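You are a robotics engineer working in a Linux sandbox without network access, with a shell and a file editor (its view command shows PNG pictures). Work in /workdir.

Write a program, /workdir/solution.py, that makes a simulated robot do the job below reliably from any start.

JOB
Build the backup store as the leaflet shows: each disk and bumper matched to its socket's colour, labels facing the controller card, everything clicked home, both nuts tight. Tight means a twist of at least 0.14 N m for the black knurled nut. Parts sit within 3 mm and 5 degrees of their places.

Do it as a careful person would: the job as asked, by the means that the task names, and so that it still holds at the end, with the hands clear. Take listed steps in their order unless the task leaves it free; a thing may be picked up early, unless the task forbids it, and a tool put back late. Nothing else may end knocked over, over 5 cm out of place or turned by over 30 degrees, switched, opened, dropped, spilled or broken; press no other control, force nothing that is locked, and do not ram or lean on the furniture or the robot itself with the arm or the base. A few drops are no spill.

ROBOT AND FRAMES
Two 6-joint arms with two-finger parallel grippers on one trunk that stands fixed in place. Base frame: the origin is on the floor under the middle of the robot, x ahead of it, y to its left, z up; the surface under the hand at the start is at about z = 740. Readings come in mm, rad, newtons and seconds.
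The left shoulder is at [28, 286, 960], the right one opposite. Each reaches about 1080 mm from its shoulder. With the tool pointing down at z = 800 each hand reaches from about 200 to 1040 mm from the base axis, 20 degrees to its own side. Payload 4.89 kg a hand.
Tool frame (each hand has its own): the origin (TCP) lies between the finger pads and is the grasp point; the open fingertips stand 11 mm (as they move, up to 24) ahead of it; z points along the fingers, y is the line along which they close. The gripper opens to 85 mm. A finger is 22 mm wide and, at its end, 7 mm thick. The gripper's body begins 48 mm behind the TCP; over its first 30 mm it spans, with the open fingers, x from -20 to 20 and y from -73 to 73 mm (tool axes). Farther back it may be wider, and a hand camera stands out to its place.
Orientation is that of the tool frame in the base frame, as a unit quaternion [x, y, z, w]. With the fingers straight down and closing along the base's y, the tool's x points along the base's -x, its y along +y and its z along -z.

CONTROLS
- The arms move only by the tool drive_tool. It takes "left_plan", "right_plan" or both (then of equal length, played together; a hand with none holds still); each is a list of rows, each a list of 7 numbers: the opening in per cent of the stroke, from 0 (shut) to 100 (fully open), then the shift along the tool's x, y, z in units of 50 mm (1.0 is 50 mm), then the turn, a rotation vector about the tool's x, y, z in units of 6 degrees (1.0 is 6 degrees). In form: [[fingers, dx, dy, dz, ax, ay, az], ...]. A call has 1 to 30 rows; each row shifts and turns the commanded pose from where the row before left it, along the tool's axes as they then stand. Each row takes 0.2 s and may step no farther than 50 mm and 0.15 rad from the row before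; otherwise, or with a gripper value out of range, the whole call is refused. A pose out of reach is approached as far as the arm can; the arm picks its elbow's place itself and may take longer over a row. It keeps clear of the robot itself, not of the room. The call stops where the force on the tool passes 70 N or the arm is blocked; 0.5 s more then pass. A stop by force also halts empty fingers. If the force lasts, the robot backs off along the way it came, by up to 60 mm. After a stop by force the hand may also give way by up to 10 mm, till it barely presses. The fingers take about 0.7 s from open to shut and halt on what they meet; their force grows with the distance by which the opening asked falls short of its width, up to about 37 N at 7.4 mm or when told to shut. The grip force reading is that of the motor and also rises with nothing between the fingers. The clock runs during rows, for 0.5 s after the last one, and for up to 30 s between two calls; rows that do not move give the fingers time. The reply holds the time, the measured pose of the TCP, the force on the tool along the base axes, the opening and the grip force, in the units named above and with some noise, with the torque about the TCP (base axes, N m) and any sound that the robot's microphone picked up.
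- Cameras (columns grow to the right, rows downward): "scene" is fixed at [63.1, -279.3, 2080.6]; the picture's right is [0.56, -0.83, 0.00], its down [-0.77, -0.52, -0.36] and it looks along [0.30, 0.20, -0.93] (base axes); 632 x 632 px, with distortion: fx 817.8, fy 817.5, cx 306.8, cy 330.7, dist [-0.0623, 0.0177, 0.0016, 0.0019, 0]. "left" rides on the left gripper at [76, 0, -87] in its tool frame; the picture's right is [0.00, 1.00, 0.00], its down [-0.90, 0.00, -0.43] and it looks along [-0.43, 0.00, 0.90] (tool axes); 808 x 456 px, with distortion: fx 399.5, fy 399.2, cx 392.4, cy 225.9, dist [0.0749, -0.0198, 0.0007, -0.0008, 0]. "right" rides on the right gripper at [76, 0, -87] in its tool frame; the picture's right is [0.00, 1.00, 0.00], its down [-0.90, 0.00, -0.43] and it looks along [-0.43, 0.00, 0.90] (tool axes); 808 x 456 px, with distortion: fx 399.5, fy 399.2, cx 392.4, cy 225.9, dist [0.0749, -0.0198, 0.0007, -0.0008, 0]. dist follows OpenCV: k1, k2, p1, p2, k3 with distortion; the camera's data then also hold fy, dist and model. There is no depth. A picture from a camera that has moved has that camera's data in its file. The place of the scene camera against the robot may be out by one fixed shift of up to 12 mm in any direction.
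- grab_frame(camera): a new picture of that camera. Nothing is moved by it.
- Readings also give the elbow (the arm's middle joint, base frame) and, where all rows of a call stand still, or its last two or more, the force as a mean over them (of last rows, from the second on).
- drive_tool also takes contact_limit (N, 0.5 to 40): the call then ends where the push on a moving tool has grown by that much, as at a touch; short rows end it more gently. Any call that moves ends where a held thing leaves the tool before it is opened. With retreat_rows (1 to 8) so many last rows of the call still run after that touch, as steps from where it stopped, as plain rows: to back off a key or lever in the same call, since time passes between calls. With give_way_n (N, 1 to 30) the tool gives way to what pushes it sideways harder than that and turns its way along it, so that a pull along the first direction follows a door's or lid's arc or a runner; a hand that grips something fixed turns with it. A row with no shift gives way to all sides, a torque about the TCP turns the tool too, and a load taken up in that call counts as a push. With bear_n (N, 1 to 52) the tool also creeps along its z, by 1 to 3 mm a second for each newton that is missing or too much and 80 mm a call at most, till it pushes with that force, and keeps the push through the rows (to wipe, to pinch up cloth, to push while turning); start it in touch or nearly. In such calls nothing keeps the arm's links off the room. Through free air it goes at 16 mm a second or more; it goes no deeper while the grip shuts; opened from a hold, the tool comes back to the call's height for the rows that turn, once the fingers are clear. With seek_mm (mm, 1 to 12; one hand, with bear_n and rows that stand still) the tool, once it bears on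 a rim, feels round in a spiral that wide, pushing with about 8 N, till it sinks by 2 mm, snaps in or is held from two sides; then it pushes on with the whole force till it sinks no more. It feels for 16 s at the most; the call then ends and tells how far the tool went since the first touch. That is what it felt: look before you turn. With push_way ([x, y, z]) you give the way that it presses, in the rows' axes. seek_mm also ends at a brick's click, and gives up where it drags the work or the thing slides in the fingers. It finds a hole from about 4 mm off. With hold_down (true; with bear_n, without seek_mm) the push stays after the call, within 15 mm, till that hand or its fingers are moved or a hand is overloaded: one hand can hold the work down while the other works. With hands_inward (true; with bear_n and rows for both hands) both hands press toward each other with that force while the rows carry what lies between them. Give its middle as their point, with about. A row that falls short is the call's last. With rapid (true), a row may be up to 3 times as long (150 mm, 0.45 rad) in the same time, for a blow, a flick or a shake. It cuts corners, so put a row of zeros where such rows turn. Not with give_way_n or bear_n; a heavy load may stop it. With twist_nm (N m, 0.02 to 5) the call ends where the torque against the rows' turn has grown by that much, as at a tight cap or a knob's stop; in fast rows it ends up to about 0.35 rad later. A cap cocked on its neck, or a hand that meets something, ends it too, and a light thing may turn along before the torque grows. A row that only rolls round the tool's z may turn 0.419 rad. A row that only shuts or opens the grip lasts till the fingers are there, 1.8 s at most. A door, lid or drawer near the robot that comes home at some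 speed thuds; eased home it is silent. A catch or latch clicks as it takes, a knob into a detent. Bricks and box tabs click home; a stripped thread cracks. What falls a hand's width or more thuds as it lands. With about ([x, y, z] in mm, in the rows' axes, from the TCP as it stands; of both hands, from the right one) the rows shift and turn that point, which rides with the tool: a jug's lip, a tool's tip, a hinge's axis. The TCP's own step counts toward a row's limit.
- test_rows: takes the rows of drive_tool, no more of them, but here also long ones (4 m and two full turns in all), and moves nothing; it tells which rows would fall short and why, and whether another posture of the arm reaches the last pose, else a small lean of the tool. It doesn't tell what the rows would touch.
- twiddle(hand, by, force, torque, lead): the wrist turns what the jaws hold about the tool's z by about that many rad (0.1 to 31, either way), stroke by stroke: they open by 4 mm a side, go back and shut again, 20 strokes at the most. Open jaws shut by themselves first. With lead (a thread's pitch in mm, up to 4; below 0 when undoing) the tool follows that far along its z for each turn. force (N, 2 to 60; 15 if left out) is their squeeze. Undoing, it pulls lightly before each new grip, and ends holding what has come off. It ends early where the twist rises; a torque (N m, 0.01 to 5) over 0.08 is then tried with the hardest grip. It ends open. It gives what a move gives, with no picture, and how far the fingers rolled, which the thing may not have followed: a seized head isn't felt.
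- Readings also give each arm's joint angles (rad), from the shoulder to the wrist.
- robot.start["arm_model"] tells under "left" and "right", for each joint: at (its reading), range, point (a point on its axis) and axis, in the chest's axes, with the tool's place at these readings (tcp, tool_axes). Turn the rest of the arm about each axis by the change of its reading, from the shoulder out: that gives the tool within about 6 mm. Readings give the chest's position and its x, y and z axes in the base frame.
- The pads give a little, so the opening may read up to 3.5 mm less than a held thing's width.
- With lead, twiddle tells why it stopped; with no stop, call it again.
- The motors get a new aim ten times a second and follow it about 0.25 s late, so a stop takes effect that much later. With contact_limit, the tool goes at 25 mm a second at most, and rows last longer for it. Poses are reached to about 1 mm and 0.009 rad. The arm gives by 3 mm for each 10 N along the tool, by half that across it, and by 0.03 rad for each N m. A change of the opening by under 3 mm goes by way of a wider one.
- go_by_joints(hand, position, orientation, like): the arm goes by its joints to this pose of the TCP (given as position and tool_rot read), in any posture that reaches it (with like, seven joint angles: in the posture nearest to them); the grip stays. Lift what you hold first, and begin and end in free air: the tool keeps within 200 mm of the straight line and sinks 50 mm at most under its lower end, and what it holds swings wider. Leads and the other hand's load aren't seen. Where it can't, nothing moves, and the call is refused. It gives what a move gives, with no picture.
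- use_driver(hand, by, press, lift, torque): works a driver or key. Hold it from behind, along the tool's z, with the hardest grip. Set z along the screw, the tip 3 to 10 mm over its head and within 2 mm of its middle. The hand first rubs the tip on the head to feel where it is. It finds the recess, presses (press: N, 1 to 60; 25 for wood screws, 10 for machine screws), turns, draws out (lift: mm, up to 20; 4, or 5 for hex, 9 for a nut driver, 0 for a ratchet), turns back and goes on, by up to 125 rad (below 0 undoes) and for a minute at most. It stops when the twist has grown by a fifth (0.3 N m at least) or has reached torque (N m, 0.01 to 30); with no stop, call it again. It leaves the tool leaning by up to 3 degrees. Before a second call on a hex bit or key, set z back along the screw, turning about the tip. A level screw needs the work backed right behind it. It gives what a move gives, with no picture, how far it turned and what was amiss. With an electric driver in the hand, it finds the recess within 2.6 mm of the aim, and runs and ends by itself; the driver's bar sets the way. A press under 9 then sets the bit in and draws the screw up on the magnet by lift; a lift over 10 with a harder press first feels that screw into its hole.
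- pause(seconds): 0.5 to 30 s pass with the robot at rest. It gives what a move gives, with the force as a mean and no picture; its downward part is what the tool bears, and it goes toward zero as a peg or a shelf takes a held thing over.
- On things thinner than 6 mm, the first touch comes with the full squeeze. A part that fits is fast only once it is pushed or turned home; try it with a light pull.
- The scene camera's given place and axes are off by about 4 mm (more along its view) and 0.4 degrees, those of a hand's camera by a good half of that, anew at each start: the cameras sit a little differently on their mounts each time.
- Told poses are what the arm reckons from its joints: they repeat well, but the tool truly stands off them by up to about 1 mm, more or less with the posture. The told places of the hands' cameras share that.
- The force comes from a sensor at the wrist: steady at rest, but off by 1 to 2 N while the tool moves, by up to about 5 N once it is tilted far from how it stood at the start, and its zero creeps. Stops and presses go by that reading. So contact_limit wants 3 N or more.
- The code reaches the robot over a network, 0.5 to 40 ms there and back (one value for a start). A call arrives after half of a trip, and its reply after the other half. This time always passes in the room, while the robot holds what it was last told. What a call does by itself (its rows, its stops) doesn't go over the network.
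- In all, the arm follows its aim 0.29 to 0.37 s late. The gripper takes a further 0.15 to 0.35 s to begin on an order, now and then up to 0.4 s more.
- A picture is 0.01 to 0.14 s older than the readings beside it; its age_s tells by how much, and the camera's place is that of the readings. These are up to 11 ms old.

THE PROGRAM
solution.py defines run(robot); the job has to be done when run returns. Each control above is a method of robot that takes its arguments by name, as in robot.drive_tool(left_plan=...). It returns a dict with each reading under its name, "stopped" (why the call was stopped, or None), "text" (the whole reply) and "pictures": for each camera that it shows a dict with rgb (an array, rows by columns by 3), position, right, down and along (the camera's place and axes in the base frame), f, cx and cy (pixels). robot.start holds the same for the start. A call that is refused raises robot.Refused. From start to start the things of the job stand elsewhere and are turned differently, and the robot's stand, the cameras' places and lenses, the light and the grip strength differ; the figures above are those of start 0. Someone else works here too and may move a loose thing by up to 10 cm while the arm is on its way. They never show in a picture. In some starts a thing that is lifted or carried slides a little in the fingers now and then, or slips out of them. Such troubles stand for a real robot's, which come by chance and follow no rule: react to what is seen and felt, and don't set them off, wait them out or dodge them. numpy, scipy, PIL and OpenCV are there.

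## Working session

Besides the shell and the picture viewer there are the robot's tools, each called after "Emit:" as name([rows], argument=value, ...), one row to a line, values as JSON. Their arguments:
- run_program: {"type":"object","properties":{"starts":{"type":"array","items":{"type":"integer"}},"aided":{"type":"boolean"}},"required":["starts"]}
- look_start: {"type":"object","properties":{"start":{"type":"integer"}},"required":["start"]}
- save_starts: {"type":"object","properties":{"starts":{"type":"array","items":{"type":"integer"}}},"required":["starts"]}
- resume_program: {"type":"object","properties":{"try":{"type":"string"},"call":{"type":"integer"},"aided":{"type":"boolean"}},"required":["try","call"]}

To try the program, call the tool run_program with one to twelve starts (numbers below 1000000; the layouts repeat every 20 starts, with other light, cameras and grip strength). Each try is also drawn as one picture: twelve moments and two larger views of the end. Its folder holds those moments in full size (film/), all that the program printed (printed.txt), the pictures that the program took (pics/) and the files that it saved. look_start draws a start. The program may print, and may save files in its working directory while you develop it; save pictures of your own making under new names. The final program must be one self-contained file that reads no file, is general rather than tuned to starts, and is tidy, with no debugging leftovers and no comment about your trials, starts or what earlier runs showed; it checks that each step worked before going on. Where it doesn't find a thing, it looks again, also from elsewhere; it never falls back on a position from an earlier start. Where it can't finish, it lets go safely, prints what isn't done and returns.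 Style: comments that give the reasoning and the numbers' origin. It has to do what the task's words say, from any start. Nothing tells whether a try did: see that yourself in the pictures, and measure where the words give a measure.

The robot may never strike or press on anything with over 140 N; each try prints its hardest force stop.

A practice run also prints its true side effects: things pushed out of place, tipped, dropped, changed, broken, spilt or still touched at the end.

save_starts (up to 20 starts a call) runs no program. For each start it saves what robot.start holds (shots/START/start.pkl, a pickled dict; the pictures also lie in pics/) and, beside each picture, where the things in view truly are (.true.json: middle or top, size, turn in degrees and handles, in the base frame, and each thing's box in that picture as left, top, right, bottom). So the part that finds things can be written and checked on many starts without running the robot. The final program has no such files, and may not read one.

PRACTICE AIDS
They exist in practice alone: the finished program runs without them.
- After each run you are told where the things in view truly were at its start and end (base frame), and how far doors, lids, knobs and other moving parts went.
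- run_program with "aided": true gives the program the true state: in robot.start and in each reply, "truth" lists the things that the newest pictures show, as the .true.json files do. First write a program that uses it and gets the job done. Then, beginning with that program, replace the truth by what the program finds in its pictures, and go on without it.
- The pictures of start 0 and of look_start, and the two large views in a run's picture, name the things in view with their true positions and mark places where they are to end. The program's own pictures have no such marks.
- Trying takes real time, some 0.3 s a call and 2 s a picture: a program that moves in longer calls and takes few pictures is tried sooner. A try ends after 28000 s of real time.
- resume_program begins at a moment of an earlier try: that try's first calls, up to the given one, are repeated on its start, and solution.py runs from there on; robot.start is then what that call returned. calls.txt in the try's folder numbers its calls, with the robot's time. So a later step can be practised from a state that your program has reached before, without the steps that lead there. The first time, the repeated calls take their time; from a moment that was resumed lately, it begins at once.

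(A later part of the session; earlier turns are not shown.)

```bash
cd /workdir && ls && wc -l src/*.py dev/*.py && cat src/a_core.py src/b_shapes.py
```

```text
__pycache__
dev
o0
o1
pics
runs
shots
solution.py
src
src_old1
src_old2
src_old3
start0
v
    74 src/a_core.py
   152 src/b_shapes.py
   225 src/c_vision.py
    97 src/d_parts.py
   209 src/e_search.py
   177 src/f_hand.py
   163 src/g_holds.py
   225 src/h_scene.py
   174 src/i_arms.py
   326 src/j_job.py
    26 dev/cal1.py
    19 dev/cal2.py
    23 dev/cal3.py
    33 dev/cal4.py
    26 dev/col.py
    15 dev/col2.py
    12 dev/col3.py
    38 dev/ds.py
   146 dev/dv.py
    16 dev/e1.py
    47 dev/e2.py
    39 dev/e3.py
    22 dev/e4.py
   103 dev/e5.py
   133 dev/e6.py
   177 dev/e7.py
    38 dev/e8.py
    35 dev/geo.py
    17 dev/h1.py
    19 dev/p1.py
    10 dev/p2.py
    20 dev/reach.py
   112 dev/rec.py
    30 dev/s1.py
    23 dev/s2.py
    18 dev/s3.py
    14 dev/s4.py
     6 dev/show.py
     7 dev/t1.py
     9 dev/t2.py
    23 dev/t3.py
     3 dev/t4.py
    11 dev/t5.py
     9 dev/t6.py
     7 dev/t7.py
    22 dev/t8.py
    20 dev/vw.py
     8 dev/w1.py
    12 dev/w2.py
    10 dev/w3.py
    61 dev/xlib.py
  3241 total
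import dataclasses
import functools
import itertools

import cv2
import numpy as np
from scipy import ndimage
from scipy.spatial import KDTree
from scipy.spatial.transform import Rotation
from scipy.stats import theilslopes


# ------------------------------------------------------------------ poses
# A pose is a 4 x 4 matrix, in mm. Angles are in degrees unless a name says otherwise.

def pose(position=(0, 0, 0), turn=(0, 0, 0)):
    """The pose with this place and this rotation vector (degrees)."""
    T = np.eye(4)
    T[:3, :3] = cv2.Rodrigues(np.radians(np.asarray(turn, float)))[0]
    T[:3, 3] = position
    return T


def shift(x=0., y=0., z=0.):
    return pose((x, y, z))


def spin(yaw):
    return pose(turn=(0, 0, yaw))


def inv(T):
    out = np.eye(4)
    out[:3, :3] = T[:3, :3].T
    out[:3, 3] = -T[:3, :3].T @ T[:3, 3]
    return out


def apply(T, points):
    return np.asarray(points, float) @ T[:3, :3].T + T[:3, 3]


def turn_of(T):
    return Rotation.from_matrix(T[:3, :3]).as_rotvec(degrees=True)


def yaw_of(T):
    return np.degrees(np.arctan2(T[1, 0], T[0, 0]))


def tilt_of(T):
    return np.degrees(np.arccos(np.clip(T[2, 2], -1, 1)))


def raised(T, z):
    """T at another height."""
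    return shift(z=z - T[2, 3]) @ T


def wrap(angle):
    return (angle + 180.) % 360. - 180.


def norm(v):
    return np.linalg.norm(v, axis=-1)


def unit(v):
    return v / np.maximum(norm(v), 1e-9)[..., None]


def nudged(T, x, pivot):
    """T shifted by x[:3] and turned by x[3:] about the pivot, all in the frame that T maps into."""
    return shift(*(pivot + x[:3])) @ pose(turn=x[3:6]) @ shift(*-pivot) @ T


# ------------------------------------------------------------------ shapes

BENCH_Z = 740.

# How the upward faces look once a picture is scaled so that the bench has its colour below.
# The last two are never searched for: one stands for any colour, and how dark a hollow looks depends on the light.
PAINT = dict(bench=(100, 135, 165), white=(185, 203, 211), black=(53, 56, 55), mat=(62, 66, 67), slate=(57, 66, 75),
             silver=(175, 194, 206), steel=(165, 176, 172), paper=(184, 199, 200), wood=(155, 135, 100),
             board=(52, 92, 62), olive=(84, 108, 68), maroon=(80, 49, 47), red=(165, 70, 66), green=(73, 147, 90),
             blue=(63, 110, 188), yellow=(204, 192, 63), knurl=(66, 69, 67), unknown=(0, 0, 0), hollow=(15, 15, 15))
PAINT_INDEX = {name: k for k, name in enumerate(PAINT)}
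PAINT_RGB = np.array(list(PAINT.values()), float)
UNKNOWN = PAINT_INDEX['unknown']


def enter_boxes(boxes, origin, rays):
    """For rays x boxes (each a low and a high corner): where the ray enters (inf: never), and through which axis."""
    steep = 1 / np.where(np.abs(rays) < 1e-9, 1e-9, rays)[:, None]
    a, b = (boxes[:, 0] - origin) * steep, (boxes[:, 1] - origin) * steep
    first, last = np.minimum(a, b), np.maximum(a, b).min(2)
    t = first.max(2)
    return np.where((t <= last) & (last > 0), t, np.inf), first.argmax(2)


class Shape:
    """A thing made of boxes (paint, x0, x1, y0, y1, z0, z1) and upright rods (paint, x, y, radius, z0, z1).

    Boxes under blunt are rounded or bevelled in fact: they hide things, but give no edges to measure.
    hull (length, width, z0, z1) is the box that makes most of its outline, if that is not the first one."""

    def __init__(self, boxes=(), rods=(), blunt=(), spacing=2.5, hull=None):
        every = list(boxes) + list(blunt)
        self.boxes = np.sort(np.array([b[1:] for b in every], float).reshape(-1, 3, 2), 2).transpose(0, 2, 1)
        self.rods = np.array([r[1:] for r in rods], float).reshape(-1, 5)
        self.paints = np.array([PAINT_INDEX[p[0]] for p in every + list(rods)])
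        around = [[(x - r, y - r, z0), (x + r, y + r, z1)] for x, y, r, z0, z1 in self.rods]
        self.blocks = np.r_[self.boxes, np.reshape(around, (-1, 2, 3))]
        self.hull = self.blocks[0] if hull is None else np.reshape(block('', *hull)[1:], (3, 2)).T
        self.bounds = np.array([end(np.r_[self.hull, self.blocks.reshape(-1, 3)], 0) for end in (np.min, np.max)])
        self.middle, self.length, self.spacing = self.bounds.mean(0), np.ptp(self.bounds, axis=0).max(), spacing
        self.corners = np.array(list(itertools.product(*self.bounds.T)))
        points, tangents = [np.zeros((0, 3))], [np.zeros((0, 3))]
        for box, axis in itertools.product(self.boxes[:len(boxes)], range(3)):
            spans = [self.stations(*box[:, k]) if k == axis else box[:, k] for k in range(3)]
            points.append(np.reshape(list(itertools.product(*spans)), (-1, 3)))
            tangents.append(np.tile(np.eye(3)[axis], (len(points[-1]), 1)))
        for x, y, r, z0, z1 in self.rods:
            angle = np.linspace(0, 2 * np.pi, max(12, int(4 * np.pi * r / spacing)), endpoint=False)
            for z in (z0, z1):
                points.append(np.c_[x + r * np.cos(angle), y + r * np.sin(angle), np.full(len(angle), z)])
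                tangents.append(np.c_[-np.sin(angle), np.cos(angle), 0 * angle])
        self.points, self.tangents = np.concatenate(points), np.concatenate(tangents)

    def stations(self, low, high):
        """Places along an edge, away from its corners."""
        if high - low < 2.5:
            return np.zeros(0)
        count = int(np.clip(round((high - low) / self.spacing), 2, 30))
        return low + (high - low) * (np.arange(count) + 1) / (count + 1)

    def distance(self, points):
        """How far points of the shape's frame lie outside it (below 0: inside); rods count as their boxes."""
        beyond = np.abs(points[:, None] - self.blocks.mean(1)) - np.ptp(self.blocks, axis=1) / 2
        return np.min(norm(np.maximum(beyond, 0)) + np.minimum(beyond.max(2), 0), 1)

    def skin(self):
        """Points strewn evenly and in no order over the surface, with their normals and paints."""
        random = np.random.default_rng(0)
        size = np.ptp(self.blocks, axis=1)
        area = (size.prod(1)[:, None] / size).ravel()
        part, axis = np.divmod(random.choice(len(area), 8000, p=area / area.sum()), 3)
        normals = np.eye(3)[axis] * random.choice([-1, 1], (len(part), 1))
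        within = np.where(normals == 0, random.uniform(-1, 1, normals.shape), normals)
        rod, flank = part >= len(self.boxes), (part >= len(self.boxes)) & (axis < 2)
        within[flank, :2] = normals[flank, :2] = unit(within[flank, :2])
        points = self.blocks[part].mean(1) + within * size[part] / 2
        bare = np.where(rod, norm(within[:, :2]) < 1.001, self.distance(points + .02 * normals) > 0)
        return points[bare], normals[bare], self.paints[part[bare]]

    def edges(self, eye):
        """Points on the edges and their directions; a rod's flanks depend on where it is seen from."""
        points, tangents = [self.points], [self.tangents]
        for x, y, r, z0, z1 in self.rods:
            toward = np.arctan2(eye[1] - y, eye[0] - x)
            half = np.arccos(min(1., r / max(np.hypot(eye[0] - x, eye[1] - y), 1e-6)))
            z = self.stations(z0, z1)
            for angle in (toward - half, toward + half):
                points.append(np.c_[0 * z + x + r * np.cos(angle), 0 * z + y + r * np.sin(angle), z])
                tangents.append(np.tile([0., 0., 1.], (len(z), 1)))
        return np.concatenate(points), np.concatenate(tangents)

    def hit(self, origin, rays):
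        """Distance, paint and normal where rays, in the shape's frame, meet it."""
        row = np.arange(len(rays))
        t, axis = enter_boxes(self.blocks, origin, rays)
        flank = np.zeros(t.shape, bool)
        for k, (x, y, r, _, _) in enumerate(self.rods, len(self.boxes)):
            o, d = origin[:2] - (x, y), rays[:, :2]
            a, b = np.maximum(np.sum(d * d, 1), 1e-12), d @ o
            root = np.sqrt(np.maximum(b * b - a * (o @ o - r * r), 0))
            enter, leave = (-b - root) / a, (-b + root) / a
            flank[:, k] = enter > t[:, k] - 1e-6
            meet = np.maximum(enter, np.minimum(t[:, k], 1e6))
            z = origin[2] + meet * rays[:, 2]
            within = (root > 0) & (meet < leave) & (np.abs(z - self.blocks[k, :, 2].mean())
                                                    < np.ptp(self.blocks[k, :, 2]) / 2 + 1e-3)
            t[:, k] = np.where(within, meet, np.inf)
        first = t.argmin(1)
        t = t[row, first]
        normal = -np.eye(3)[axis[row, first]] * np.sign(rays)
        outward = (origin + np.minimum(t, 1e6)[:, None] * rays - self.blocks[first].mean(1)) * [1, 1, 0]
        return t, self.paints[first], np.where(flank[row, first][:, None], unit(outward), normal)


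def mirrored(boxes, x=False, y=False):
    """The boxes with their mirror images in x and in y."""
    signs = itertools.product((1, -1) if x else (1,), (1, -1) if y else (1,))
    return [(p, a * x0, a * x1, b * y0, b * y1, z0, z1) for a, b in signs for p, x0, x1, y0, y1, z0, z1 in boxes]


def block(paint, length, width, z0, z1, x=0., y=0.):
    return paint, x - length / 2, x + length / 2, y - width / 2, y + width / 2, z0, z1


def fingertip(opening):
    """How far the fingertips stand ahead of the TCP: each swings on a link 57 mm long (11 mm open, 24 shut)."""
    return np.sqrt(57. ** 2 - (opening / 2 - 5.) ** 2) - 32.3


def gripper_bodies(view):
    """What the hand's own fingers hide in its picture: the pads, their backing and the links, with a margin."""
    if view.tool is None:
        return []
    y, z = view.opening / 2, fingertip(view.opening)
    boxes = [('unknown', -12, 12, y - .3, y + 9, z - 39, z + 1), ('unknown', -10, 10, y + 6, y + 15, z - 39, z - 3),
             ('unknown', -21, 21, y - 1, y + 24, z - 60, z - 34), ('unknown', -21, 21, y, 78, z - 75, z - 42),
             ('unknown', -22, 22, -75, 75, -80, -38)]
    return [(Shape(blunt=mirrored(boxes, y=True)), view.tool)]


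def overlap(shape, T, bodies):
    """The share of a shape's skin that would lie well inside other bodies or the bench."""
    points = apply(T, shape.skin[0][:200])
    within = points[:, 2] < BENCH_Z - 2
    for other, S in bodies:
        own = apply(inv(S), points)
        if np.all((own.max(0) > other.bounds[0]) & (own.min(0) < other.bounds[1])):
            within |= other.distance(own) < -.7
    return within.mean()
```

```bash
cd /workdir && cat src/c_vision.py src/d_parts.py
```

```text
# ------------------------------------------------------------------ pictures

def balanced(rgb):
    """The picture scaled so that the bench, its commonest bluish colour, has its usual one."""
    coarse = cv2.resize(rgb, None, fx=.125, fy=.125, interpolation=cv2.INTER_AREA).reshape(-1, 3).astype(float) + 1
    blue, green = coarse[:, 2] / coarse[:, 0], coarse[:, 1] / coarse[:, 0]
    bench = coarse[(blue > 1.1) & (blue < 2.6) & (green > 1.08) & (coarse[:, 2] > .9 * coarse[:, 1])
                   & (coarse[:, 1] > 55)]
    if len(bench) < 50:
        return rgb.astype(np.float32)
    tint = np.median(bench / bench[:, 1:2], 0)
    return (rgb * (PAINT['bench'] / (tint * np.percentile(bench[:, 1], 60)))).astype(np.float32)


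class View:
    """One picture of a hand camera, with the camera's pose and the hand's pose and opening."""

    def __init__(self, picture, hand=None, tool=None, opening=85.):
        self.hand, self.tool, self.opening = hand, tool, opening
        self.told = np.eye(4)
        axes = np.array([picture['right'], picture['down'], picture['along']], float).T
        self.told[:3, :3] = Rotation.from_matrix(axes).as_matrix()
        self.told[:3, 3] = picture['position']
        self.camera = self.told
        self.focal = np.array([picture['f'], picture.get('fy', picture['f'])], float)
        self.centre = np.array([picture['cx'], picture['cy']], float)
        self.dist = np.array(picture.get('dist', np.zeros(5)), float)
        self.raw = np.asarray(picture['rgb'])
        self.image = balanced(self.raw)
        self.size = np.array(self.image.shape[1::-1])

    def evidence(self):
        return Evidence(self)

    def pixels(self, in_camera):
        """Where points given in the camera's frame show (OpenCV's lens model)."""
        depth = np.maximum(in_camera[..., 2], 1.)
        x, y = np.clip(in_camera[..., 0] / depth, -1.6, 1.6), np.clip(in_camera[..., 1] / depth, -1.2, 1.2)
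        k1, k2, p1, p2, k3 = self.dist
        r = x * x + y * y
        gain = 1 + r * (k1 + r * (k2 + r * k3))
        return self.centre + self.focal * np.stack([x * gain + 2 * p1 * x * y + p2 * (r + 2 * x * x),
                                                    y * gain + p1 * (r + 2 * y * y) + 2 * p2 * x * y], -1)

    def project(self, points):
        return self.pixels(apply(inv(self.camera), points))

    def rays(self, pixels):
        """Unit rays through pixels, in the base frame."""
        K = np.array([[self.focal[0], 0, self.centre[0]], [0, self.focal[1], self.centre[1]], [0, 0, 1]])
        flat = cv2.undistortPoints(np.asarray(pixels, float).reshape(-1, 1, 2), K, self.dist)[:, 0]
        return unit(np.c_[flat, np.ones(len(flat))]) @ self.camera[:3, :3].T

    def inside(self, pixels, margin=2):
        return np.all((pixels >= margin) & (pixels <= self.size - 1 - margin), -1)

    def sample(self, pixels, image=None):
        """Interpolated values at an array of pixels of any shape."""
        image = self.image if image is None else image
        flat = pixels.reshape(-1, 2).astype(np.float32)
        grid = np.resize(flat, (len(flat) // 1024 + 1, 1024, 2))        # remap takes under 32767 a side
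        out = cv2.remap(image, grid, None, cv2.INTER_LINEAR, borderMode=cv2.BORDER_REPLICATE)
        return out.reshape(-1, *image.shape[2:])[:len(flat)].reshape(*pixels.shape[:-1], *image.shape[2:])


# ------------------------------------------------------------------ fitting shapes to edges

def cast(bodies, origin, rays):
    """Distance, paint, face normal and number of what each ray meets first among (shape, pose) pairs (bench: -1)."""
    depth = np.where(rays[:, 2] < -1e-3, (BENCH_Z - origin[2]) / np.minimum(rays[:, 2], -1e-3), 1e4) + .3
    paint, body = np.full(len(rays), PAINT_INDEX['bench']), np.full(len(rays), -1)
    normal = np.tile([0., 0., 1.], (len(rays), 1))
    for k, (shape, T) in enumerate(bodies):
        o, d = apply(inv(T), origin), rays @ T[:3, :3]
        near = np.flatnonzero(np.isfinite(enter_boxes(shape.bounds[None], o, d)[0][:, 0]))
        if len(near):
            t, p, n = shape.hit(o, d[near])
            first = t < depth[near]
            chosen = near[first]
            depth[chosen], paint[chosen], normal[chosen], body[chosen] = t[first], p[first], n[first] @ T[:3, :3].T, k
    return depth, paint, normal, body


def shaded(paint, normal):
    """The colour to expect: the light comes from above, so upright faces show about 0.6 as bright."""
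    return PAINT_RGB[paint] * (.6 + .4 * np.maximum(normal[:, 2], -.3))[:, None]


class Outline:
    """The points of a shape's edges that a view should show, each with the change of colour across it."""

    def __init__(self, view, shape, T, others, reach, clear=2.5):
        self.view = view
        eye = view.camera[:3, 3]
        points, tangents = shape.edges(apply(inv(T), eye))
        world = apply(T, points)
        at = view.project(world)
        along = view.project(apply(T, points + tangents)) - at
        end_on = norm(along) * norm(world - eye) / view.focal[0] < .15
        keep = view.inside(at, 4) & ~end_on & ((world - eye) @ view.camera[:3, 2] > 20)
        points, world, at, along = points[keep], world[keep], at[keep], unit(along[keep])
        across = along[:, ::-1] * [1, -1]
        self.points, self.at, self.across, self.change = points, at, across, np.zeros((len(at), 3))
        if not len(at):
            return
        bodies = [(shape, T)] + list(others) + gripper_bodies(view)
        steps = np.array([-clear, -.8, .8, clear])
        rays = np.r_[unit(world - eye), view.rays(at + steps[:, None, None] * across)]
        depth, paint, normal, body = cast(bodies, eye, rays)
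        colour = shaded(paint, normal).reshape(5, -1, 3)
        paint, own = paint.reshape(5, -1), body.reshape(5, -1) == 0
        # What lies behind the shape is taken from the picture, just beyond where the edge is sought.
        for side, near, far in ((-1, 2, 1), (1, 3, 4)):
            behind = view.sample(at + side * (reach + np.array([1., 2.]))[:, None, None] * across).mean(0)
            colour[near][~own[near]] = behind[~own[near]]
            colour[far][~own[far]] = behind[~own[far]]
        change = colour[3] - colour[2]
        # A second edge close by would pull the measure toward itself, unless it is much the fainter one.
        crowd = np.maximum(norm(colour[1] - colour[2]), norm(colour[4] - colour[3]))
        hidden = (paint == UNKNOWN) & (own | (body.reshape(5, -1) > len(others)))
        keep = ((depth[:len(at)] > norm(world - eye) - 1.) & (norm(change) > 18) & (crowd < .45 * norm(change))
                & ~hidden.any(0) & (own[2] | own[3]))
        self.points, self.at, self.across, self.change = points[keep], at[keep], across[keep], change[keep]

    def profile(self, reach):
        """Offsets across each edge (px) and how steeply the picture changes there in the expected way."""
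        offsets = np.arange(-reach - 1, reach + 1.01, .5)
        along = self.across[:, ::-1] * [-1, 1]
        pixels = (self.at[:, None, None] + offsets[None, :, None, None] * self.across[:, None, None]
                  + np.array([-2, -.7, .7, 2])[None, None, :, None] * along[:, None, None])
        level = np.einsum('nkc,nc->nk', self.view.sample(pixels).mean(2), unit(self.change))
        return offsets[1:-1], level[:, 2:] - level[:, :-2]

    def match(self, reach):
        """Find each edge within reach px: sets found (pixels) and weight (0 where none shows)."""
        self.found, self.weight = self.at, np.zeros(len(self.at))
        if not len(self.at):
            return self
        offsets, slope = self.profile(reach)
        middle = slope[:, 1:-1]
        peak = (middle >= slope[:, :-2]) & (middle > slope[:, 2:])
        # A blurred edge climbs by about 0.4 of its step per px; steeper ones are no likelier to be ours.
        usual = .4 * norm(self.change)[:, None]
        merit = peak * np.minimum(middle, usual) * np.exp(-.5 * (offsets[1:-1] / reach) ** 2)
        best, row = merit.argmax(1) + 1, np.arange(len(slope))
        before, top, after = slope[row, best - 1], slope[row, best], slope[row, best + 1]
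        fine = np.clip(.5 * (before - after) / np.minimum(before - 2 * top + after, -1e-6), -1, 1)
        self.found = self.at + (offsets[best] + .5 * fine)[:, None] * self.across
        shows = (merit.max(1) > 0) & (top > np.maximum(3., .18 * usual[:, 0]))
        self.weight = shows * np.clip(top / 20., .2, 1.)
        return self

    def misses(self, in_camera):
        """Distance (px) from each edge, with the shape at this pose in the camera's frame, to the one found."""
        return np.sum((self.view.pixels(apply(in_camera, self.points)) - self.found) * self.across, 1)


def solve(misses, weight, x, sigma, scale):
    """Robust least squares (Tukey's weights, cut off at scale px), with x drawn to 0 by its spread sigma.

    An edge point counts as good to 0.6 px: neighbours share their errors."""
    free = np.flatnonzero(sigma > 0)
    x = x.copy()
    for cut in (2.5 * scale, 1.5 * scale, scale, scale):
        r = misses(x)
        J = np.array([(misses(x + 1e-3 * np.eye(len(x))[k]) - r) / 1e-3 for k in free]).T
        w = weight * np.maximum(1 - (r / cut) ** 2, 0) ** 2 / .6 ** 2
        H = J.T @ (w[:, None] * J) + np.diag(sigma[free] ** -2.)
        x[free] -= np.linalg.solve(H, J.T @ (w * r) + x[free] / sigma[free] ** 2)
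    return x


class Fit:
    """A shape's pose refined on the edges in some views.

    sigma is how far the guess may be off: mm along, then degrees about, the axes of frame (0: not at all).
    riders are further shapes, with their poses in the shape's frame, that move with it.
    share is the part of the expected edge points that were found within 1 px."""

    def __init__(self, views, shape, guess, sigma, others=(), reaches=(6, 3, 1.5), frame=np.eye(4), riders=()):
        sigma = np.asarray(sigma, float)
        pivot = apply(inv(frame) @ guess, shape.middle)
        members = [(shape, np.eye(4))] + list(riders)

        def placed(x):
            return frame @ nudged(inv(frame) @ guess, x, pivot)

        def misses(x):
            T = placed(x)
            return np.concatenate([o.misses(inv(o.view.camera) @ T @ S) for o, S in self.outlines])

        x = np.zeros(6)
        for reach in reaches:
            bodies = [(member, placed(x) @ S) for member, S in members]
            self.outlines = [(Outline(v, *bodies[k], bodies[:k] + bodies[k + 1:] + list(others), reach).match(reach), S)
                             for v in views for k, (_, S) in enumerate(members)]
            weight = np.concatenate([o.weight for o, _ in self.outlines])
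            x = solve(misses, weight, x, sigma, max(.5 * reach, 1.))
        self.pose, self.expected, self.found = placed(x), len(weight), np.sum((np.abs(misses(x)) < 1) & (weight > 0))
        self.share = self.found / (self.expected + 10)          # few edges prove little


def calibrate(views, base, mount):
    """The camera's true place on the hand and the base's pose, from views of the base from several sides."""
    sigma = np.array([3, 3, .1, .05, .05, 2] + [3, 3, 3, .5, .5, .5])       # the base lies flat on the bench

    def placed(x):
        return nudged(base, x[:6], base[:3, 3]), mount @ pose(x[6:9], x[9:])

    def misses(x):
        T, camera = placed(x)
        return np.concatenate([o.misses(inv(o.view.tool @ camera) @ T) for o in outlines])

    x = np.zeros(12)
    for reach in (8, 4, 2, 1.5, None):
        for view in views:
            view.camera = view.tool @ placed(x)[1]
        if reach:
            outlines = [Outline(v, BASE, placed(x)[0], (), reach).match(reach) for v in views]
            weight = np.concatenate([o.weight for o in outlines])
            x = solve(misses, weight, x, sigma, max(.5 * reach, 1.))
    return *placed(x), np.mean((np.abs(misses(x)) < 1) & (weight > 0))


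# ------------------------------------------------------------------ the parts
# Sizes are measured in the hand cameras' pictures. Each part's origin is the middle of its foot, and its x points
# the way the base's x does once it is seated: from the fan toward the card.

PLATE = 12.                                     # the base plate's thickness
POST_X, POST_SHOULDER, POST_TOP = 114., 132., 147.
WALL_Y, FAN_X, FILTER_X, CARD_X = 37.4, -78., -98., 80.
SOCKET_X = dict(red=-42., green=-14., blue=14., yellow=42.)


def fence(x0, x1, y0, y1, height, outer):
    """A piece of a black guide on the base, 3 mm thick; its top slopes in, leaving 1 mm along the outer side."""
    rim = dict(x0=(x0, x0 + 1, y0, y1), x1=(x1 - 1, x1, y0, y1), y0=(x0, x1, y0, y0 + 1), y1=(x0, x1, y1 - 1, y1))
    return [('black', x0, x1, y0, y1, PLATE, PLATE + height - 1.5),
            ('black', *rim[outer], PLATE + height - 1.5, PLATE + height)]


def bracket(x, width):
    """The U-shaped guide at one side of the fan or the filter."""
    x0, x1 = x - width / 2 - 3.4, x + width / 2 + 3.4
    return (fence(x0, x0 + 3, 28.5, 38.4, 12.6, 'x0') + fence(x1 - 3, x1, 28.5, 38.4, 12.6, 'x1')
            + fence(x0, x1, 35.4, 38.4, 12.6, 'y1'))


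BASE = Shape(
    [block('white', 247.4, 107.4, 0, PLATE), block('mat', 92, 34, PLATE, 13.3)]
    + mirrored(fence(-62.3, 62.3, 28.1, 31.1, 5.3, 'y0') + fence(-62.3, 62.3, 43.7, 46.7, 5.3, 'y1')
               + bracket(FAN_X, 15) + bracket(FILTER_X, 6), y=True)
    + mirrored(fence(59.3, 62.3, 28.1, 46.7, 5.3, 'x1') + fence(52.4, 55.4, 15.5, 25.4, 4.6, 'x1')
               + fence(45.5, 55.4, 22.4, 25.4, 4.6, 'y1'), x=True, y=True),
    rods=[('steel', x, 0, *size) for x in (-POST_X, POST_X)
          for size in ((4.9, PLATE, POST_SHOULDER), (2.4, POST_SHOULDER, POST_TOP))],
    blunt=[block('unknown', 8, 63, PLATE, 21, CARD_X), block('unknown', 248.4, 108.4, 0, 1)]
    + mirrored([('unknown', 118, 124.2, 48, 54.2, 0, PLATE + .2)], x=True, y=True))


def far_base_shape(covered):
    """The base as it shows from afar, where its thin guides and posts are no help, less some boxes that cover it."""
    return Shape([block('white', 247.4, 107.4, 0, PLATE), block('mat', 92, 34, PLATE, 13.3)],
                 blunt=mirrored([('unknown', -106, 106, 22, 48, PLATE, 13)], y=True) + covered)


BACKPLANE = Shape([block('board', 103.8, 43.8, 0, 1.6)]
                  + [block(colour, 8.9, 41.9, 1.6, 8.5, x) for colour, x in SOCKET_X.items()],
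                  blunt=[block('unknown', 3, 32, 8.5, 8.55, x) for x in SOCKET_X.values()])

WALL = Shape([block('slate', 117.6, 12, 0, 8.5), block('slate', 117.4, 3.3, 8.5, 60.3), block('slate', 117.4, 1, 60.3, 62)]
             + [block('slate', *size, x + side * 7.4) for x in SOCKET_X.values() for side in (-1, 1)
                for size in ((3.7, 11.8, 8.5, 59.4), (1, 11.5, 59.4, 62))], hull=(117.6, 12, 0, 62))

FAN = Shape([block('black', 15.2, 69.6, 0, 69.6)],
            blunt=[block('unknown', 15.3, 62, 10, 60), block('unknown', 15.3, 50, 4, 66),
                   block('black', 15.4, 16, 25, 45), block('paper', .1, 10, 25.5, 44.5, 7.7)])

FILTER = Shape([block('white', 6, 70.3, 0, 69), block('white', 3.6, 24, 69, 88), block('mat', 6.1, 59.8, 7.5, 64)],
               blunt=[block('unknown', 6.2, 3, 7.5, 64)])

CARD = Shape([block('olive', 1.6, 56.4, 0, 80), block('maroon', .1, 56.4, 5, 80, .8)]
             + [block('white', 6.1, 14.1, 63, 80, 3.85, y) for y in (-14.1, 14.1)],
             blunt=[block('unknown', 6, 25, 27, 52, 3.8), block('unknown', 1.8, 56.5, 0, 6)])


def disk_shape(colour):
    return Shape([block('silver', 9.55, 70.3, 0, 99.5), block(colour, 9.65, 62, 72, 89.2),
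                  block('board', .1, 60.3, 1, 41, -4.8)], blunt=[block('paper', .1, 59, 20, 67, 4.8)])


def racked_disk_shape(colour):
    """A disk among its neighbours in the rack, which hide its lower part."""
    return Shape([block('silver', 9.55, 70.3, 0, 99.5), block(colour, 9.65, 62, 72, 89.2)],
                 blunt=[block('unknown', 9.7, 70.4, 0, 70)])


def bumper_shape(colour):
    """A cap, and under it a skirt round the pocket that takes the disk. Its rounded edges show inside its hull."""
    return Shape([block(colour, 15.3, 75.9, 6, 13.1), block('hollow', 10.4, 71, 5.9, 6)]
                 + mirrored([(colour, 5.2, 7.4, -37.9, 37.9, .9, 6)], x=True)
                 + mirrored([(colour, -5.2, 5.2, 35.5, 37.9, .9, 6)], y=True), hull=(15.3, 75.8, 0, 13.7))


BAR = Shape([block('white', 248, 44, 0, 4.2), block('black', 89.8, 12, 18, 25.2)]
            + [block('black', 9.8, 12, 4.2, 18, x) for x in (-40, 40)],
            blunt=mirrored([('unknown', 118, 124.2, 16, 22.2, 0, 4.3)], x=True, y=True),
            rods=[('black', x, 0, 2.8, 4.2, 4.25) for x in (-POST_X, POST_X)])

NUT = Shape(rods=[('knurl', 0, 0, 10.8, 5.3, 17), ('knurl', 0, 0, 6, 0, 5.3), ('hollow', 0, 0, 2.6, 16, 17.02)],
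            spacing=2.)

# The wooden stands on which parts wait; they matter only as things to keep clear of.
RACK_FLOOR, RACK_RIM = 6., 14.
DISK_RACK = Shape(blunt=[block('wood', 168, 90, 0, 6)]
                  + mirrored([block('wood', 16, 10, 6, 20, x, 34) for x in (21, 63)], x=True, y=True))
FAN_RACK = Shape(blunt=[block('wood', 160, 90, 0, 6)]
                 + mirrored([block('wood', 22, 10, 6, 20, 54, 34), block('wood', 13, 10, 6, 20, 0, 34)], x=True, y=True))
BLOCK = Shape(blunt=[block('wood', 80, 30, 0, 10)])
```

```bash
cd /workdir && cat src/e_search.py src/f_hand.py
```

```text
# ------------------------------------------------------------------ finding shapes by their colours

def tones(rgb):
    """Lightness and two tints; shade changes the first and leaves the others (12 is the cameras' black level)."""
    red, green, blue = np.moveaxis(np.log(np.asarray(rgb, np.float32) + 12), -1, 0)
    return (red + green + blue) / 3, red - green, blue - green


def strangeness(seen, paint, darkest, brightest, palest=.55):
    """By how many spreads the tones seen differ from a paint's, which may be shaded, or paled by print and blur."""
    light, red, blue = tones(PAINT_RGB[paint])
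    grey = tones(PAINT['white'])
    tint = np.array([red - grey[1], blue - grey[2]])
    red, blue = seen[1] - grey[1], seen[2] - grey[2]
    strength = np.clip((red * tint[0] + blue * tint[1]) / (tint @ tint + 1e-6), palest, 1.1)
    spread = .025 + .07 * norm(tint) + 1.2 * np.exp(-seen[0])           # dark pixels are grainier
    off = np.maximum(np.maximum(seen[0] - light - brightest, light + darkest - seen[0]), 0) / .08
    return np.sqrt(off ** 2 + ((red - strength * tint[0]) ** 2 + (blue - strength * tint[1]) ** 2) / spread ** 2)


class Evidence:
    """A view without its lens distortion, telling for each pixel and paint: 1 it is that paint, -1 it is not.

    A colour that the bench or one of the known bodies accounts for tells nothing, nor does what those hide."""

    def __init__(self, view, bodies=()):
        grid = np.stack(np.meshgrid(*map(np.arange, view.size)), -1)
        source = view.pixels(np.dstack([(grid - view.centre) / view.focal, np.ones(grid.shape[:2])]) * 100)
        self.tones = tones(cv2.remap(cv2.blur(view.image, (3, 3)), source.astype(np.float32), None, cv2.INTER_LINEAR))
        seen = view.inside(source, 0).astype(np.uint8)
        for shape, T in gripper_bodies(view):
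            for box in shape.blocks:
                corners = apply(inv(view.camera) @ T, list(itertools.product(*box.T)))
                flat = view.centre + view.focal * corners[:, :2] / corners[:, 2:]
                cv2.fillConvexPoly(seen, cv2.convexHull(flat.astype(np.int32)), 0)
        seen[[0, -1]] = seen[:, [0, -1]] = 0
        self.seen, self.focal, self.centre = seen.astype(np.int8), view.focal.tolist(), (view.centre + .5).tolist()
        self.layers, self.ready = np.zeros((UNKNOWN, 2, *seen.shape), np.int8), set()
        self.unexplained, self.depth = strangeness(self.tones, PAINT_INDEX['bench'], -.7, .2, .9), None
        if bodies:
            self.explain(view, bodies, source[1::3, 1::3])

    def explain(self, view, bodies, pixels):
        """Draw the bodies through a coarse grid of pixels; each counts a step wider, and hides a step less."""
        def spread(values, how):
            coarse = how(values.reshape(pixels.shape[:2]).astype(np.float32), np.ones((3, 3)))
            return cv2.resize(coarse, self.seen.shape[::-1], interpolation=cv2.INTER_NEAREST)

        rays = view.rays(pixels)
        depth, paints, _, body = cast(bodies, view.camera[:3, 3], rays)
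        self.depth = spread(np.where(body < 0, 1e4, depth * (rays @ view.camera[:3, 2]) + 4), cv2.dilate)
        for paint in np.unique(paints[body >= 0]):
            strange = strangeness(self.tones, paint, -.85, .2) if paint < UNKNOWN else 1.5
            self.unexplained = np.where(spread(paints == paint, cv2.dilate), np.minimum(self.unexplained, strange),
                                        self.unexplained)

    def locate(self, x, y, z):
        """The number of the pixel that shows each point of the camera's frame, and whether it is in sight."""
        height, width = self.seen.shape
        z = np.maximum(z, 1)
        at = (np.clip(y / z * self.focal[1] + self.centre[1], 0, height - 1).astype(np.int32) * width
              + np.clip(x / z * self.focal[0] + self.centre[0], 0, width - 1).astype(np.int32))
        return at, self.seen.take(at) * (self.depth is None or z < self.depth.take(at))

    def read(self, paints, upward, x, y, z):
        """The evidence for paints on upward or other faces at points of the camera's frame; whether each is in sight."""
        for paint in set(paints.tolist()) - self.ready:
            for layer, shade in zip(self.layers[paint], ((-.85, -.05), (-.3, .2))):
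                strange = strangeness(self.tones, paint, *shade)
                layer[:] = np.clip(np.minimum(3.2, self.unexplained) - strange, -1, 1) * 100
            self.ready.add(paint)
        at, seen = self.locate(x, y, z)
        return self.layers.take(at + (2 * paints + upward) * self.seen.size) * seen * np.float32(.01), seen


@functools.cache
def swatch(shape, count):
    """About count points at which to test a shape: on its skin, and in a halo 4 mm outside the edges of its hull.

    Returns the points, two normals for each, their paints and their groups: one for each paint, and the last for
    the halo. A point of the halo lies outside the outline when its first face is in sight and its second is not."""
    points, normals, paints = shape.skin
    known = paints < UNKNOWN
    kinds, areas = np.unique(paints[known], return_counts=True)
    shares = .6 * count * areas ** .3 / np.sum(areas ** .3)         # small patches tell like shapes apart
    rows = [(*points[k], *normals[k], 0, 0, 0, kind, group) for group, kind in enumerate(kinds)
            for k in np.flatnonzero(paints == kind)[:int(shares[group]) + 1]]
    half = np.ptp(shape.hull, axis=0) / 2 + 4
    faces = np.r_[np.eye(3), -np.eye(3)]
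    for first, second in itertools.product(faces, faces):
        along = np.cross(first, second)
        many = int(.05 * count * abs(along @ half) / half.sum() + .7 * along.any())
        for s in (2 * np.arange(many) + 1) / max(many, 1) - 1:
            point = shape.hull.mean(0) + (first + second + along * s) * half
            nearest = np.argmin(norm(points - point) + 1e3 * (normals @ first < .5))
            if known[nearest]:
                rows.append((*point, *first, *second, paints[nearest], len(kinds)))
    rows = np.array(rows, np.float32)
    groups = np.eye(len(kinds) + 1, dtype=np.float32)[rows[:, 10].astype(int)]
    return rows[:, :3], rows[:, 3:6], rows[:, 6:9], rows[:, 9].astype(np.int32), groups


def agreement(views, shape, poses, count=1000, others=None):
    """For each pose, from 1 to -1, how well the views show the shape's paints on it and other ones around it.

    With others, what those bodies and the shape itself hide at the first pose is left out."""
    points, first, second, paints, groups = swatch(shape, count)
    halo = groups[:, -1] > 0
    total, mass = np.zeros((2, len(poses), groups.shape[1]))
    for view in views:
        placed = inv(view.camera) @ poses
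        middle = placed[:, :3] @ np.r_[shape.middle, 1]
        sighted = np.all(np.abs(middle[:, :2]) < middle[:, 2:] * view.size / view.focal / 2 + shape.length / 2, 1)
        bare = True
        if others is not None and sighted.any():
            way = apply(poses[0], points) - view.camera[:3, 3]
            bare = halo | (cast([(shape, poses[0])] + others, view.camera[:3, 3], unit(way))[0] > norm(way) - 2)
        for some in np.array_split(np.flatnonzero(sighted), sighted.sum() * count // 50000 + 1):
            T = placed[some, :3].astype(np.float32)
            eye = -np.einsum('nij,ni->nj', T[:, :, :3], T[:, :, 3])
            facing, flank = [(eye @ n.T - np.sum(points * n, 1)) / norm(eye)[:, None] for n in (first, second)]
            weight = np.where(halo, (facing > 0) & (flank < 0), np.maximum(facing, 0)) * bare
            x, y, z = (T.reshape(-1, 4) @ np.c_[points, np.ones_like(points[:, 0])].T).reshape(
                -1, 3, len(points)).transpose(1, 0, 2)
            value, seen = view.evidence.read(paints, poses[some, 2, :3] @ first.T > .6, x, y, z)
            total[some] += (weight * value) @ groups
            mass[some] += (weight * seen) @ groups
    total[:, -1] *= -1
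    # The worst group counts most; one that is barely in sight tells nothing either way.
    return -np.log(np.mean(np.exp(-1.5 * total / (mass + .06 * groups.sum(0) + 1e-6)), 1)) / 1.5


def jostled(shape, T, steps, frame):
    """Many poses: T shifted by steps[:, :3] and turned by steps[:, 3:] about its middle, in the axes of frame."""
    turns = Rotation.from_rotvec(steps[:, 3:] @ frame[:3, :3].T, degrees=True).as_matrix()
    poses = np.tile(T, (len(steps), 1, 1))
    poses[:, :3, :3] = turns @ T[:3, :3]
    poses[:, :3, 3] = apply(T, shape.middle) + steps[:, :3] @ frame[:3, :3].T - poses[:, :3, :3] @ shape.middle
    return poses


def climb(views, shape, T, sigma, frame=np.eye(4), others=None):
    """The best agreement near a pose, and its pose: rounds of random tries, the first as far off as sigma."""
    random = np.random.default_rng(0)
    for scale in np.geomspace(1, .12, 7 if min(sigma) < 1 else 14):
        steps = random.normal(size=(48, 6)) * np.asarray(sigma) * scale
        steps[0] = 0
        poses = jostled(shape, T, steps, frame)
        scores = agreement(views, shape, poses, 300, others)
        T = poses[scores.argmax()]
    return agreement(views, shape, T[None], 1000, others)[0], T


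def votes(views, shape, places):
    """For each place, from 1 to -1, how well the views agree that it has one of the shape's paints."""
    kinds = np.unique(shape.paints[shape.paints < UNKNOWN]).repeat(2)
    total, mass = np.zeros(len(places)), np.full(len(places), .5)
    for view in views:
        value, seen = view.evidence.read(kinds, np.arange(len(kinds)) % 2,
                                         *apply(inv(view.camera), places).T[:, :, None].astype(np.float32))
        total, mass = total + value.max(1), mass + seen[:, 0]
    return total / mass


def search(views, shape, tries, sigma, most, others=()):
    """The likeliest poses of a shape that the other bodies leave room for, with their agreement, best first.

    tries lists pairs of rotations and places for the middle of its hull; each is tried with each."""
    def sift(poses, count, kept):
        return poses[np.argsort(-agreement(views, shape, poses, count))[:kept]]

    poses, found = [], []
    for turns, middles in tries:
        some = np.tile(np.eye(4), (len(middles), len(turns), 1, 1))
        some[..., :3, :3] = turns
        some[..., :3, 3] = middles[:, None] - turns @ shape.hull.mean(0)
        poses.append(sift(some.reshape(-1, 4, 4), 40, 15000))
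    poses = sift(np.concatenate(poses), 150, 4000)
    while len(poses) and len(found) < most:
        if overlap(shape, poses[0], others) < .15:
            found.append(climb(views, shape, poses[0], sigma))
        # Poses within 18 mm and 30 degrees lead to the same top; so do all at its place if it is round.
        apart = norm(poses[:, :3] @ np.r_[shape.middle, 1] - apply(poses[0], shape.middle))
        alike = np.einsum('nij,ij->n', poses[:, :3, :3], poses[0, :3, :3]) > 2.73
        if not len(shape.boxes):
            alike = np.abs(poses[:, :3, 2] @ poses[0, :3, 2]) > .87
        poses = poses[(apart > 18) | ~alike]
    return sorted(found, key=lambda f: -f[0])


def bare_bench(views):
    """The places (x, y), 8 mm apart, that lie in large patches of the bench's colour."""
    grid = np.stack(np.meshgrid(np.arange(0, 1300, 8.), np.arange(-900, 900, 8.), [BENCH_Z]), -1)[:, :, 0]
    tally = np.zeros(grid.shape[:2])
    for view in views:
        evidence = view.evidence
        at, seen = evidence.locate(*np.moveaxis(apply(inv(view.camera), grid), -1, 0))
        tally += np.where(evidence.unexplained.take(at) < 2, 1, -.5) * seen
    patches = cv2.morphologyEx((tally > 0).astype(np.uint8), cv2.MORPH_OPEN, np.ones((3, 3)))
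    _, labels, stats, _ = cv2.connectedComponentsWithStats(patches)
    return grid[(stats[:, cv2.CC_STAT_AREA] > 100)[labels] & (patches > 0)][:, :2]


def inside_by(outline, places):
    """How far each place lies inside a convex outline (below 0: outside)."""
    inward = unit(np.roll(outline, -1, 0) - outline)[:, ::-1] * [-1, 1]
    return np.min(places @ inward.T - np.sum(outline * inward, 1), 1)


# ------------------------------------------------------------------ the arms

STROKE = 85.                                    # mm between the pads at 100 per cent
DOWN = pose(turn=(0, 180, 0))                   # fingers down, closing along y, the camera toward the robot
MOUNT = pose((76, 0, -87), (0, -25.5, 0)) @ spin(90)        # the camera in the tool's frame, as drawn
ROW_MM, ROW_DEG = 45., 8.                       # a row may step 50 mm and 0.15 rad
WRIST_LIMIT = 168.                              # the last joint turns 175 degrees either way


class Trouble(Exception):
    """A step did not work; the text says how."""


def heading(tool):
    """The tool's turn about the vertical, 0 with the camera toward the robot."""
    return np.degrees(np.arctan2(-tool[0, 1], tool[1, 1]))


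def lean_of(tool):
    return 180. - tilt_of(tool)


class Hand:
    """One arm: its latest readings, its moves and its camera."""

    def __init__(self, robot, name):
        self.robot, self.name = robot, name
        self.side = 1 if name == 'left' else -1
        self.shoulder = np.r_[robot.start['arm_model'][name]['point'][0][:2], robot.start['chest position'][2]]
        self.mount = MOUNT
        self.aim = STROKE
        self.clicked = False
        self.note(robot.start)
        self.goal = self.tool.copy()

    def note(self, reply):
        self.stopped = reply['stopped']
        self.tool = np.eye(4)
        self.tool[:3, :3] = Rotation.from_quat(reply[self.name + '_tool_rot']).as_matrix()
        self.tool[:3, 3] = reply[self.name + '_position']
        self.force = np.array(reply.get(self.name + '_mean force', reply[self.name + '_force']), float)
        self.opening = reply[self.name + '_grip_width']
        self.clicked = 'snap' in reply['text'] or self.clicked and 'heard: pop' not in reply['text']

    def call(self, control, **arguments):
        try:
            self.note(getattr(self.robot, control)(**arguments))
        except self.robot.Refused as refusal:
            self.goal = self.tool.copy()
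            raise Trouble('the robot refused: %s' % refusal) from None

    @property
    def position(self):
        return self.tool[:3, 3].copy()

    def pan(self, tool):
        """The shoulder's angle for this pose: the arm's plane passes 134 mm beside the wrist (arm_model)."""
        x, y, _ = tool[:3, 3] - 242. * tool[:3, 2] - self.shoulder
        return np.degrees(np.arctan2(-self.side * y, x) - np.arcsin(min(1., 134. / np.hypot(x, y))))

    def joints(self, tool):
        """Where the three wrist joints lie for this pose, from the tool inward (lengths from arm_model)."""
        pan = np.radians(self.pan(tool))
        outward = np.array([np.sin(pan), self.side * np.cos(pan), 0])
        last = tool[:3, 3] - 242. * tool[:3, 2]
        middle = last + 100. * self.side * unit(np.cross(outward, tool[:3, 2]))
        return np.array([last, middle, middle + 127. * outward])

    def slack(self, tool):
        """The reach to spare (mm): upper arm and forearm make 813."""
        return 813. - norm(self.joints(tool)[2] - self.shoulder)

    def wrist(self, tool):
        """The last joint's angle for this pose."""
        last, middle, _ = self.joints(tool)
        x, y, _ = (middle - last) @ tool[:3, :3]
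        return self.side * np.degrees(np.arctan2(y, x))

    def path(self, start, end, speed):
        """Poses from start to end, a row apart, easing in and out and turning the way the wrist allows."""
        yaws = [self.side * (self.wrist(T) - self.pan(T)) for T in (start, end)]
        leans = [spin(-yaw) @ T for yaw, T in zip(yaws, (start, end))]
        lean = turn_of(inv(leans[0]) @ leans[1])
        rows = max(norm(end[:3, 3] - start[:3, 3]) / speed, (abs(yaws[1] - yaws[0]) + norm(lean)) / ROW_DEG)
        steps = np.ones(max(int(np.ceil(rows)), 1))
        if len(steps) > 1:
            steps = np.r_[.5, steps[1:], .5]
        poses = []
        for s in np.cumsum(steps) / steps.sum():
            T = spin(yaws[0] + s * (yaws[1] - yaws[0])) @ leans[0] @ pose(turn=s * lean)
            T[:3, 3] = start[:3, 3] + s * (end[:3, 3] - start[:3, 3])
            poses.append(T)
        return poses

    def drive(self, poses, **options):
        """Run through these poses, a row each. False if the robot stopped short.

        Rows count from the commanded pose, kept here as goal: the measured one strays from it by the joints' play."""
        for k in range(0, len(poses), 30):
            rows, start = [], self.goal
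            for T in poses[k:k + 30]:
                step, self.goal = inv(self.goal) @ T, T
                rows.append([float(v) for v in (100 * self.aim / STROKE, *step[:3, 3] / 50, *turn_of(step) / 6)])
            self.call('drive_tool', **{self.name + '_plan': rows}, **options)
            if self.stopped and 'as far along as the tool got' in self.stopped:
                way = unit(self.goal[:3, 3] - start[:3, 3])
                self.goal = shift(*(way * (way @ (self.position - self.goal[:3, 3])))) @ self.goal
            elif self.stopped:
                self.goal = self.tool.copy()
            if self.stopped:
                return False
        return True

    def move(self, *targets, speed=ROW_MM, rest=1, **options):
        """Go straight from target to target; still rows let the lagging arm round no corner and come to rest."""
        poses = [self.goal]
        for T in targets:
            poses += self.path(poses[-1], T, speed) + [T] * rest
        return self.drive(poses[1:], **options)

    def go(self, *targets, **options):
        """A move through free air, repeated from the measured pose if the hand ends farther off than its play."""
        for _ in range(3):
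            if not self.move(*targets, **options):
                return False
            error = inv(self.goal) @ self.tool
            if norm(error[:3, 3]) < 1.6 and norm(turn_of(error)) < .7:
                break
            self.goal, targets = self.tool.copy(), targets[-1:]
        return True

    def settle(self, target, **options):
        """Bring the measured pose, not just the commanded one, to a target close by."""
        for _ in range(3):
            error = inv(target) @ self.tool
            if norm(error[:3, 3]) < .3 and norm(turn_of(error)) < .25:
                break
            if not self.move(target @ inv(self.tool) @ self.goal, **options):
                return False
        return True

    def grip(self, opening):
        self.aim = float(np.clip(opening, 0, STROKE))
        self.drive([self.goal])

    def twiddle(self, lead, **options):
        """Screw what is held on or off till the robot stops by itself, and tell why; 13 turns at the most."""
        for _ in range(5):
            self.call('twiddle', hand=self.name, by=31 * float(np.sign(lead)), lead=lead, **options)
            self.goal, self.aim = self.tool.copy(), self.opening
            if self.stopped:
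                break
        return self.stopped or ''

    def look(self):
        view = View(self.robot.grab_frame(camera=self.name)['pictures'][self.name], self.name, None, self.opening)
        # The camera's axes are told to more digits than the tool's; its place is taken from the tool's.
        self.tool[:3, :3] = view.told[:3, :3] @ MOUNT[:3, :3].T
        view.tool = self.tool.copy()
        view.camera = view.tool @ self.mount
        return view

    def viewpoint(self, target, distance, yaw=0., lean=25.5):
        """A viewpoint within reach: where need be, the hand stays nearer its shoulder."""
        tool = viewpoint(target, distance, yaw, lean)
        while self.slack(tool) < 12:
            tool = shift(*unit(self.shoulder[:2] - tool[:2, 3]) * 10) @ tool
        return tool


def viewpoint(target, distance, yaw=0., lean=25.5):
    """The tool's pose that has the camera this far from the target, its axis leaning this much from the vertical."""
    tool = spin(yaw) @ pose(turn=(0, 25.5 - lean, 0)) @ DOWN
    camera = tool @ MOUNT
    return shift(*(np.asarray(target, float) - distance * camera[:3, 2] - camera[:3, 3])) @ tool
```

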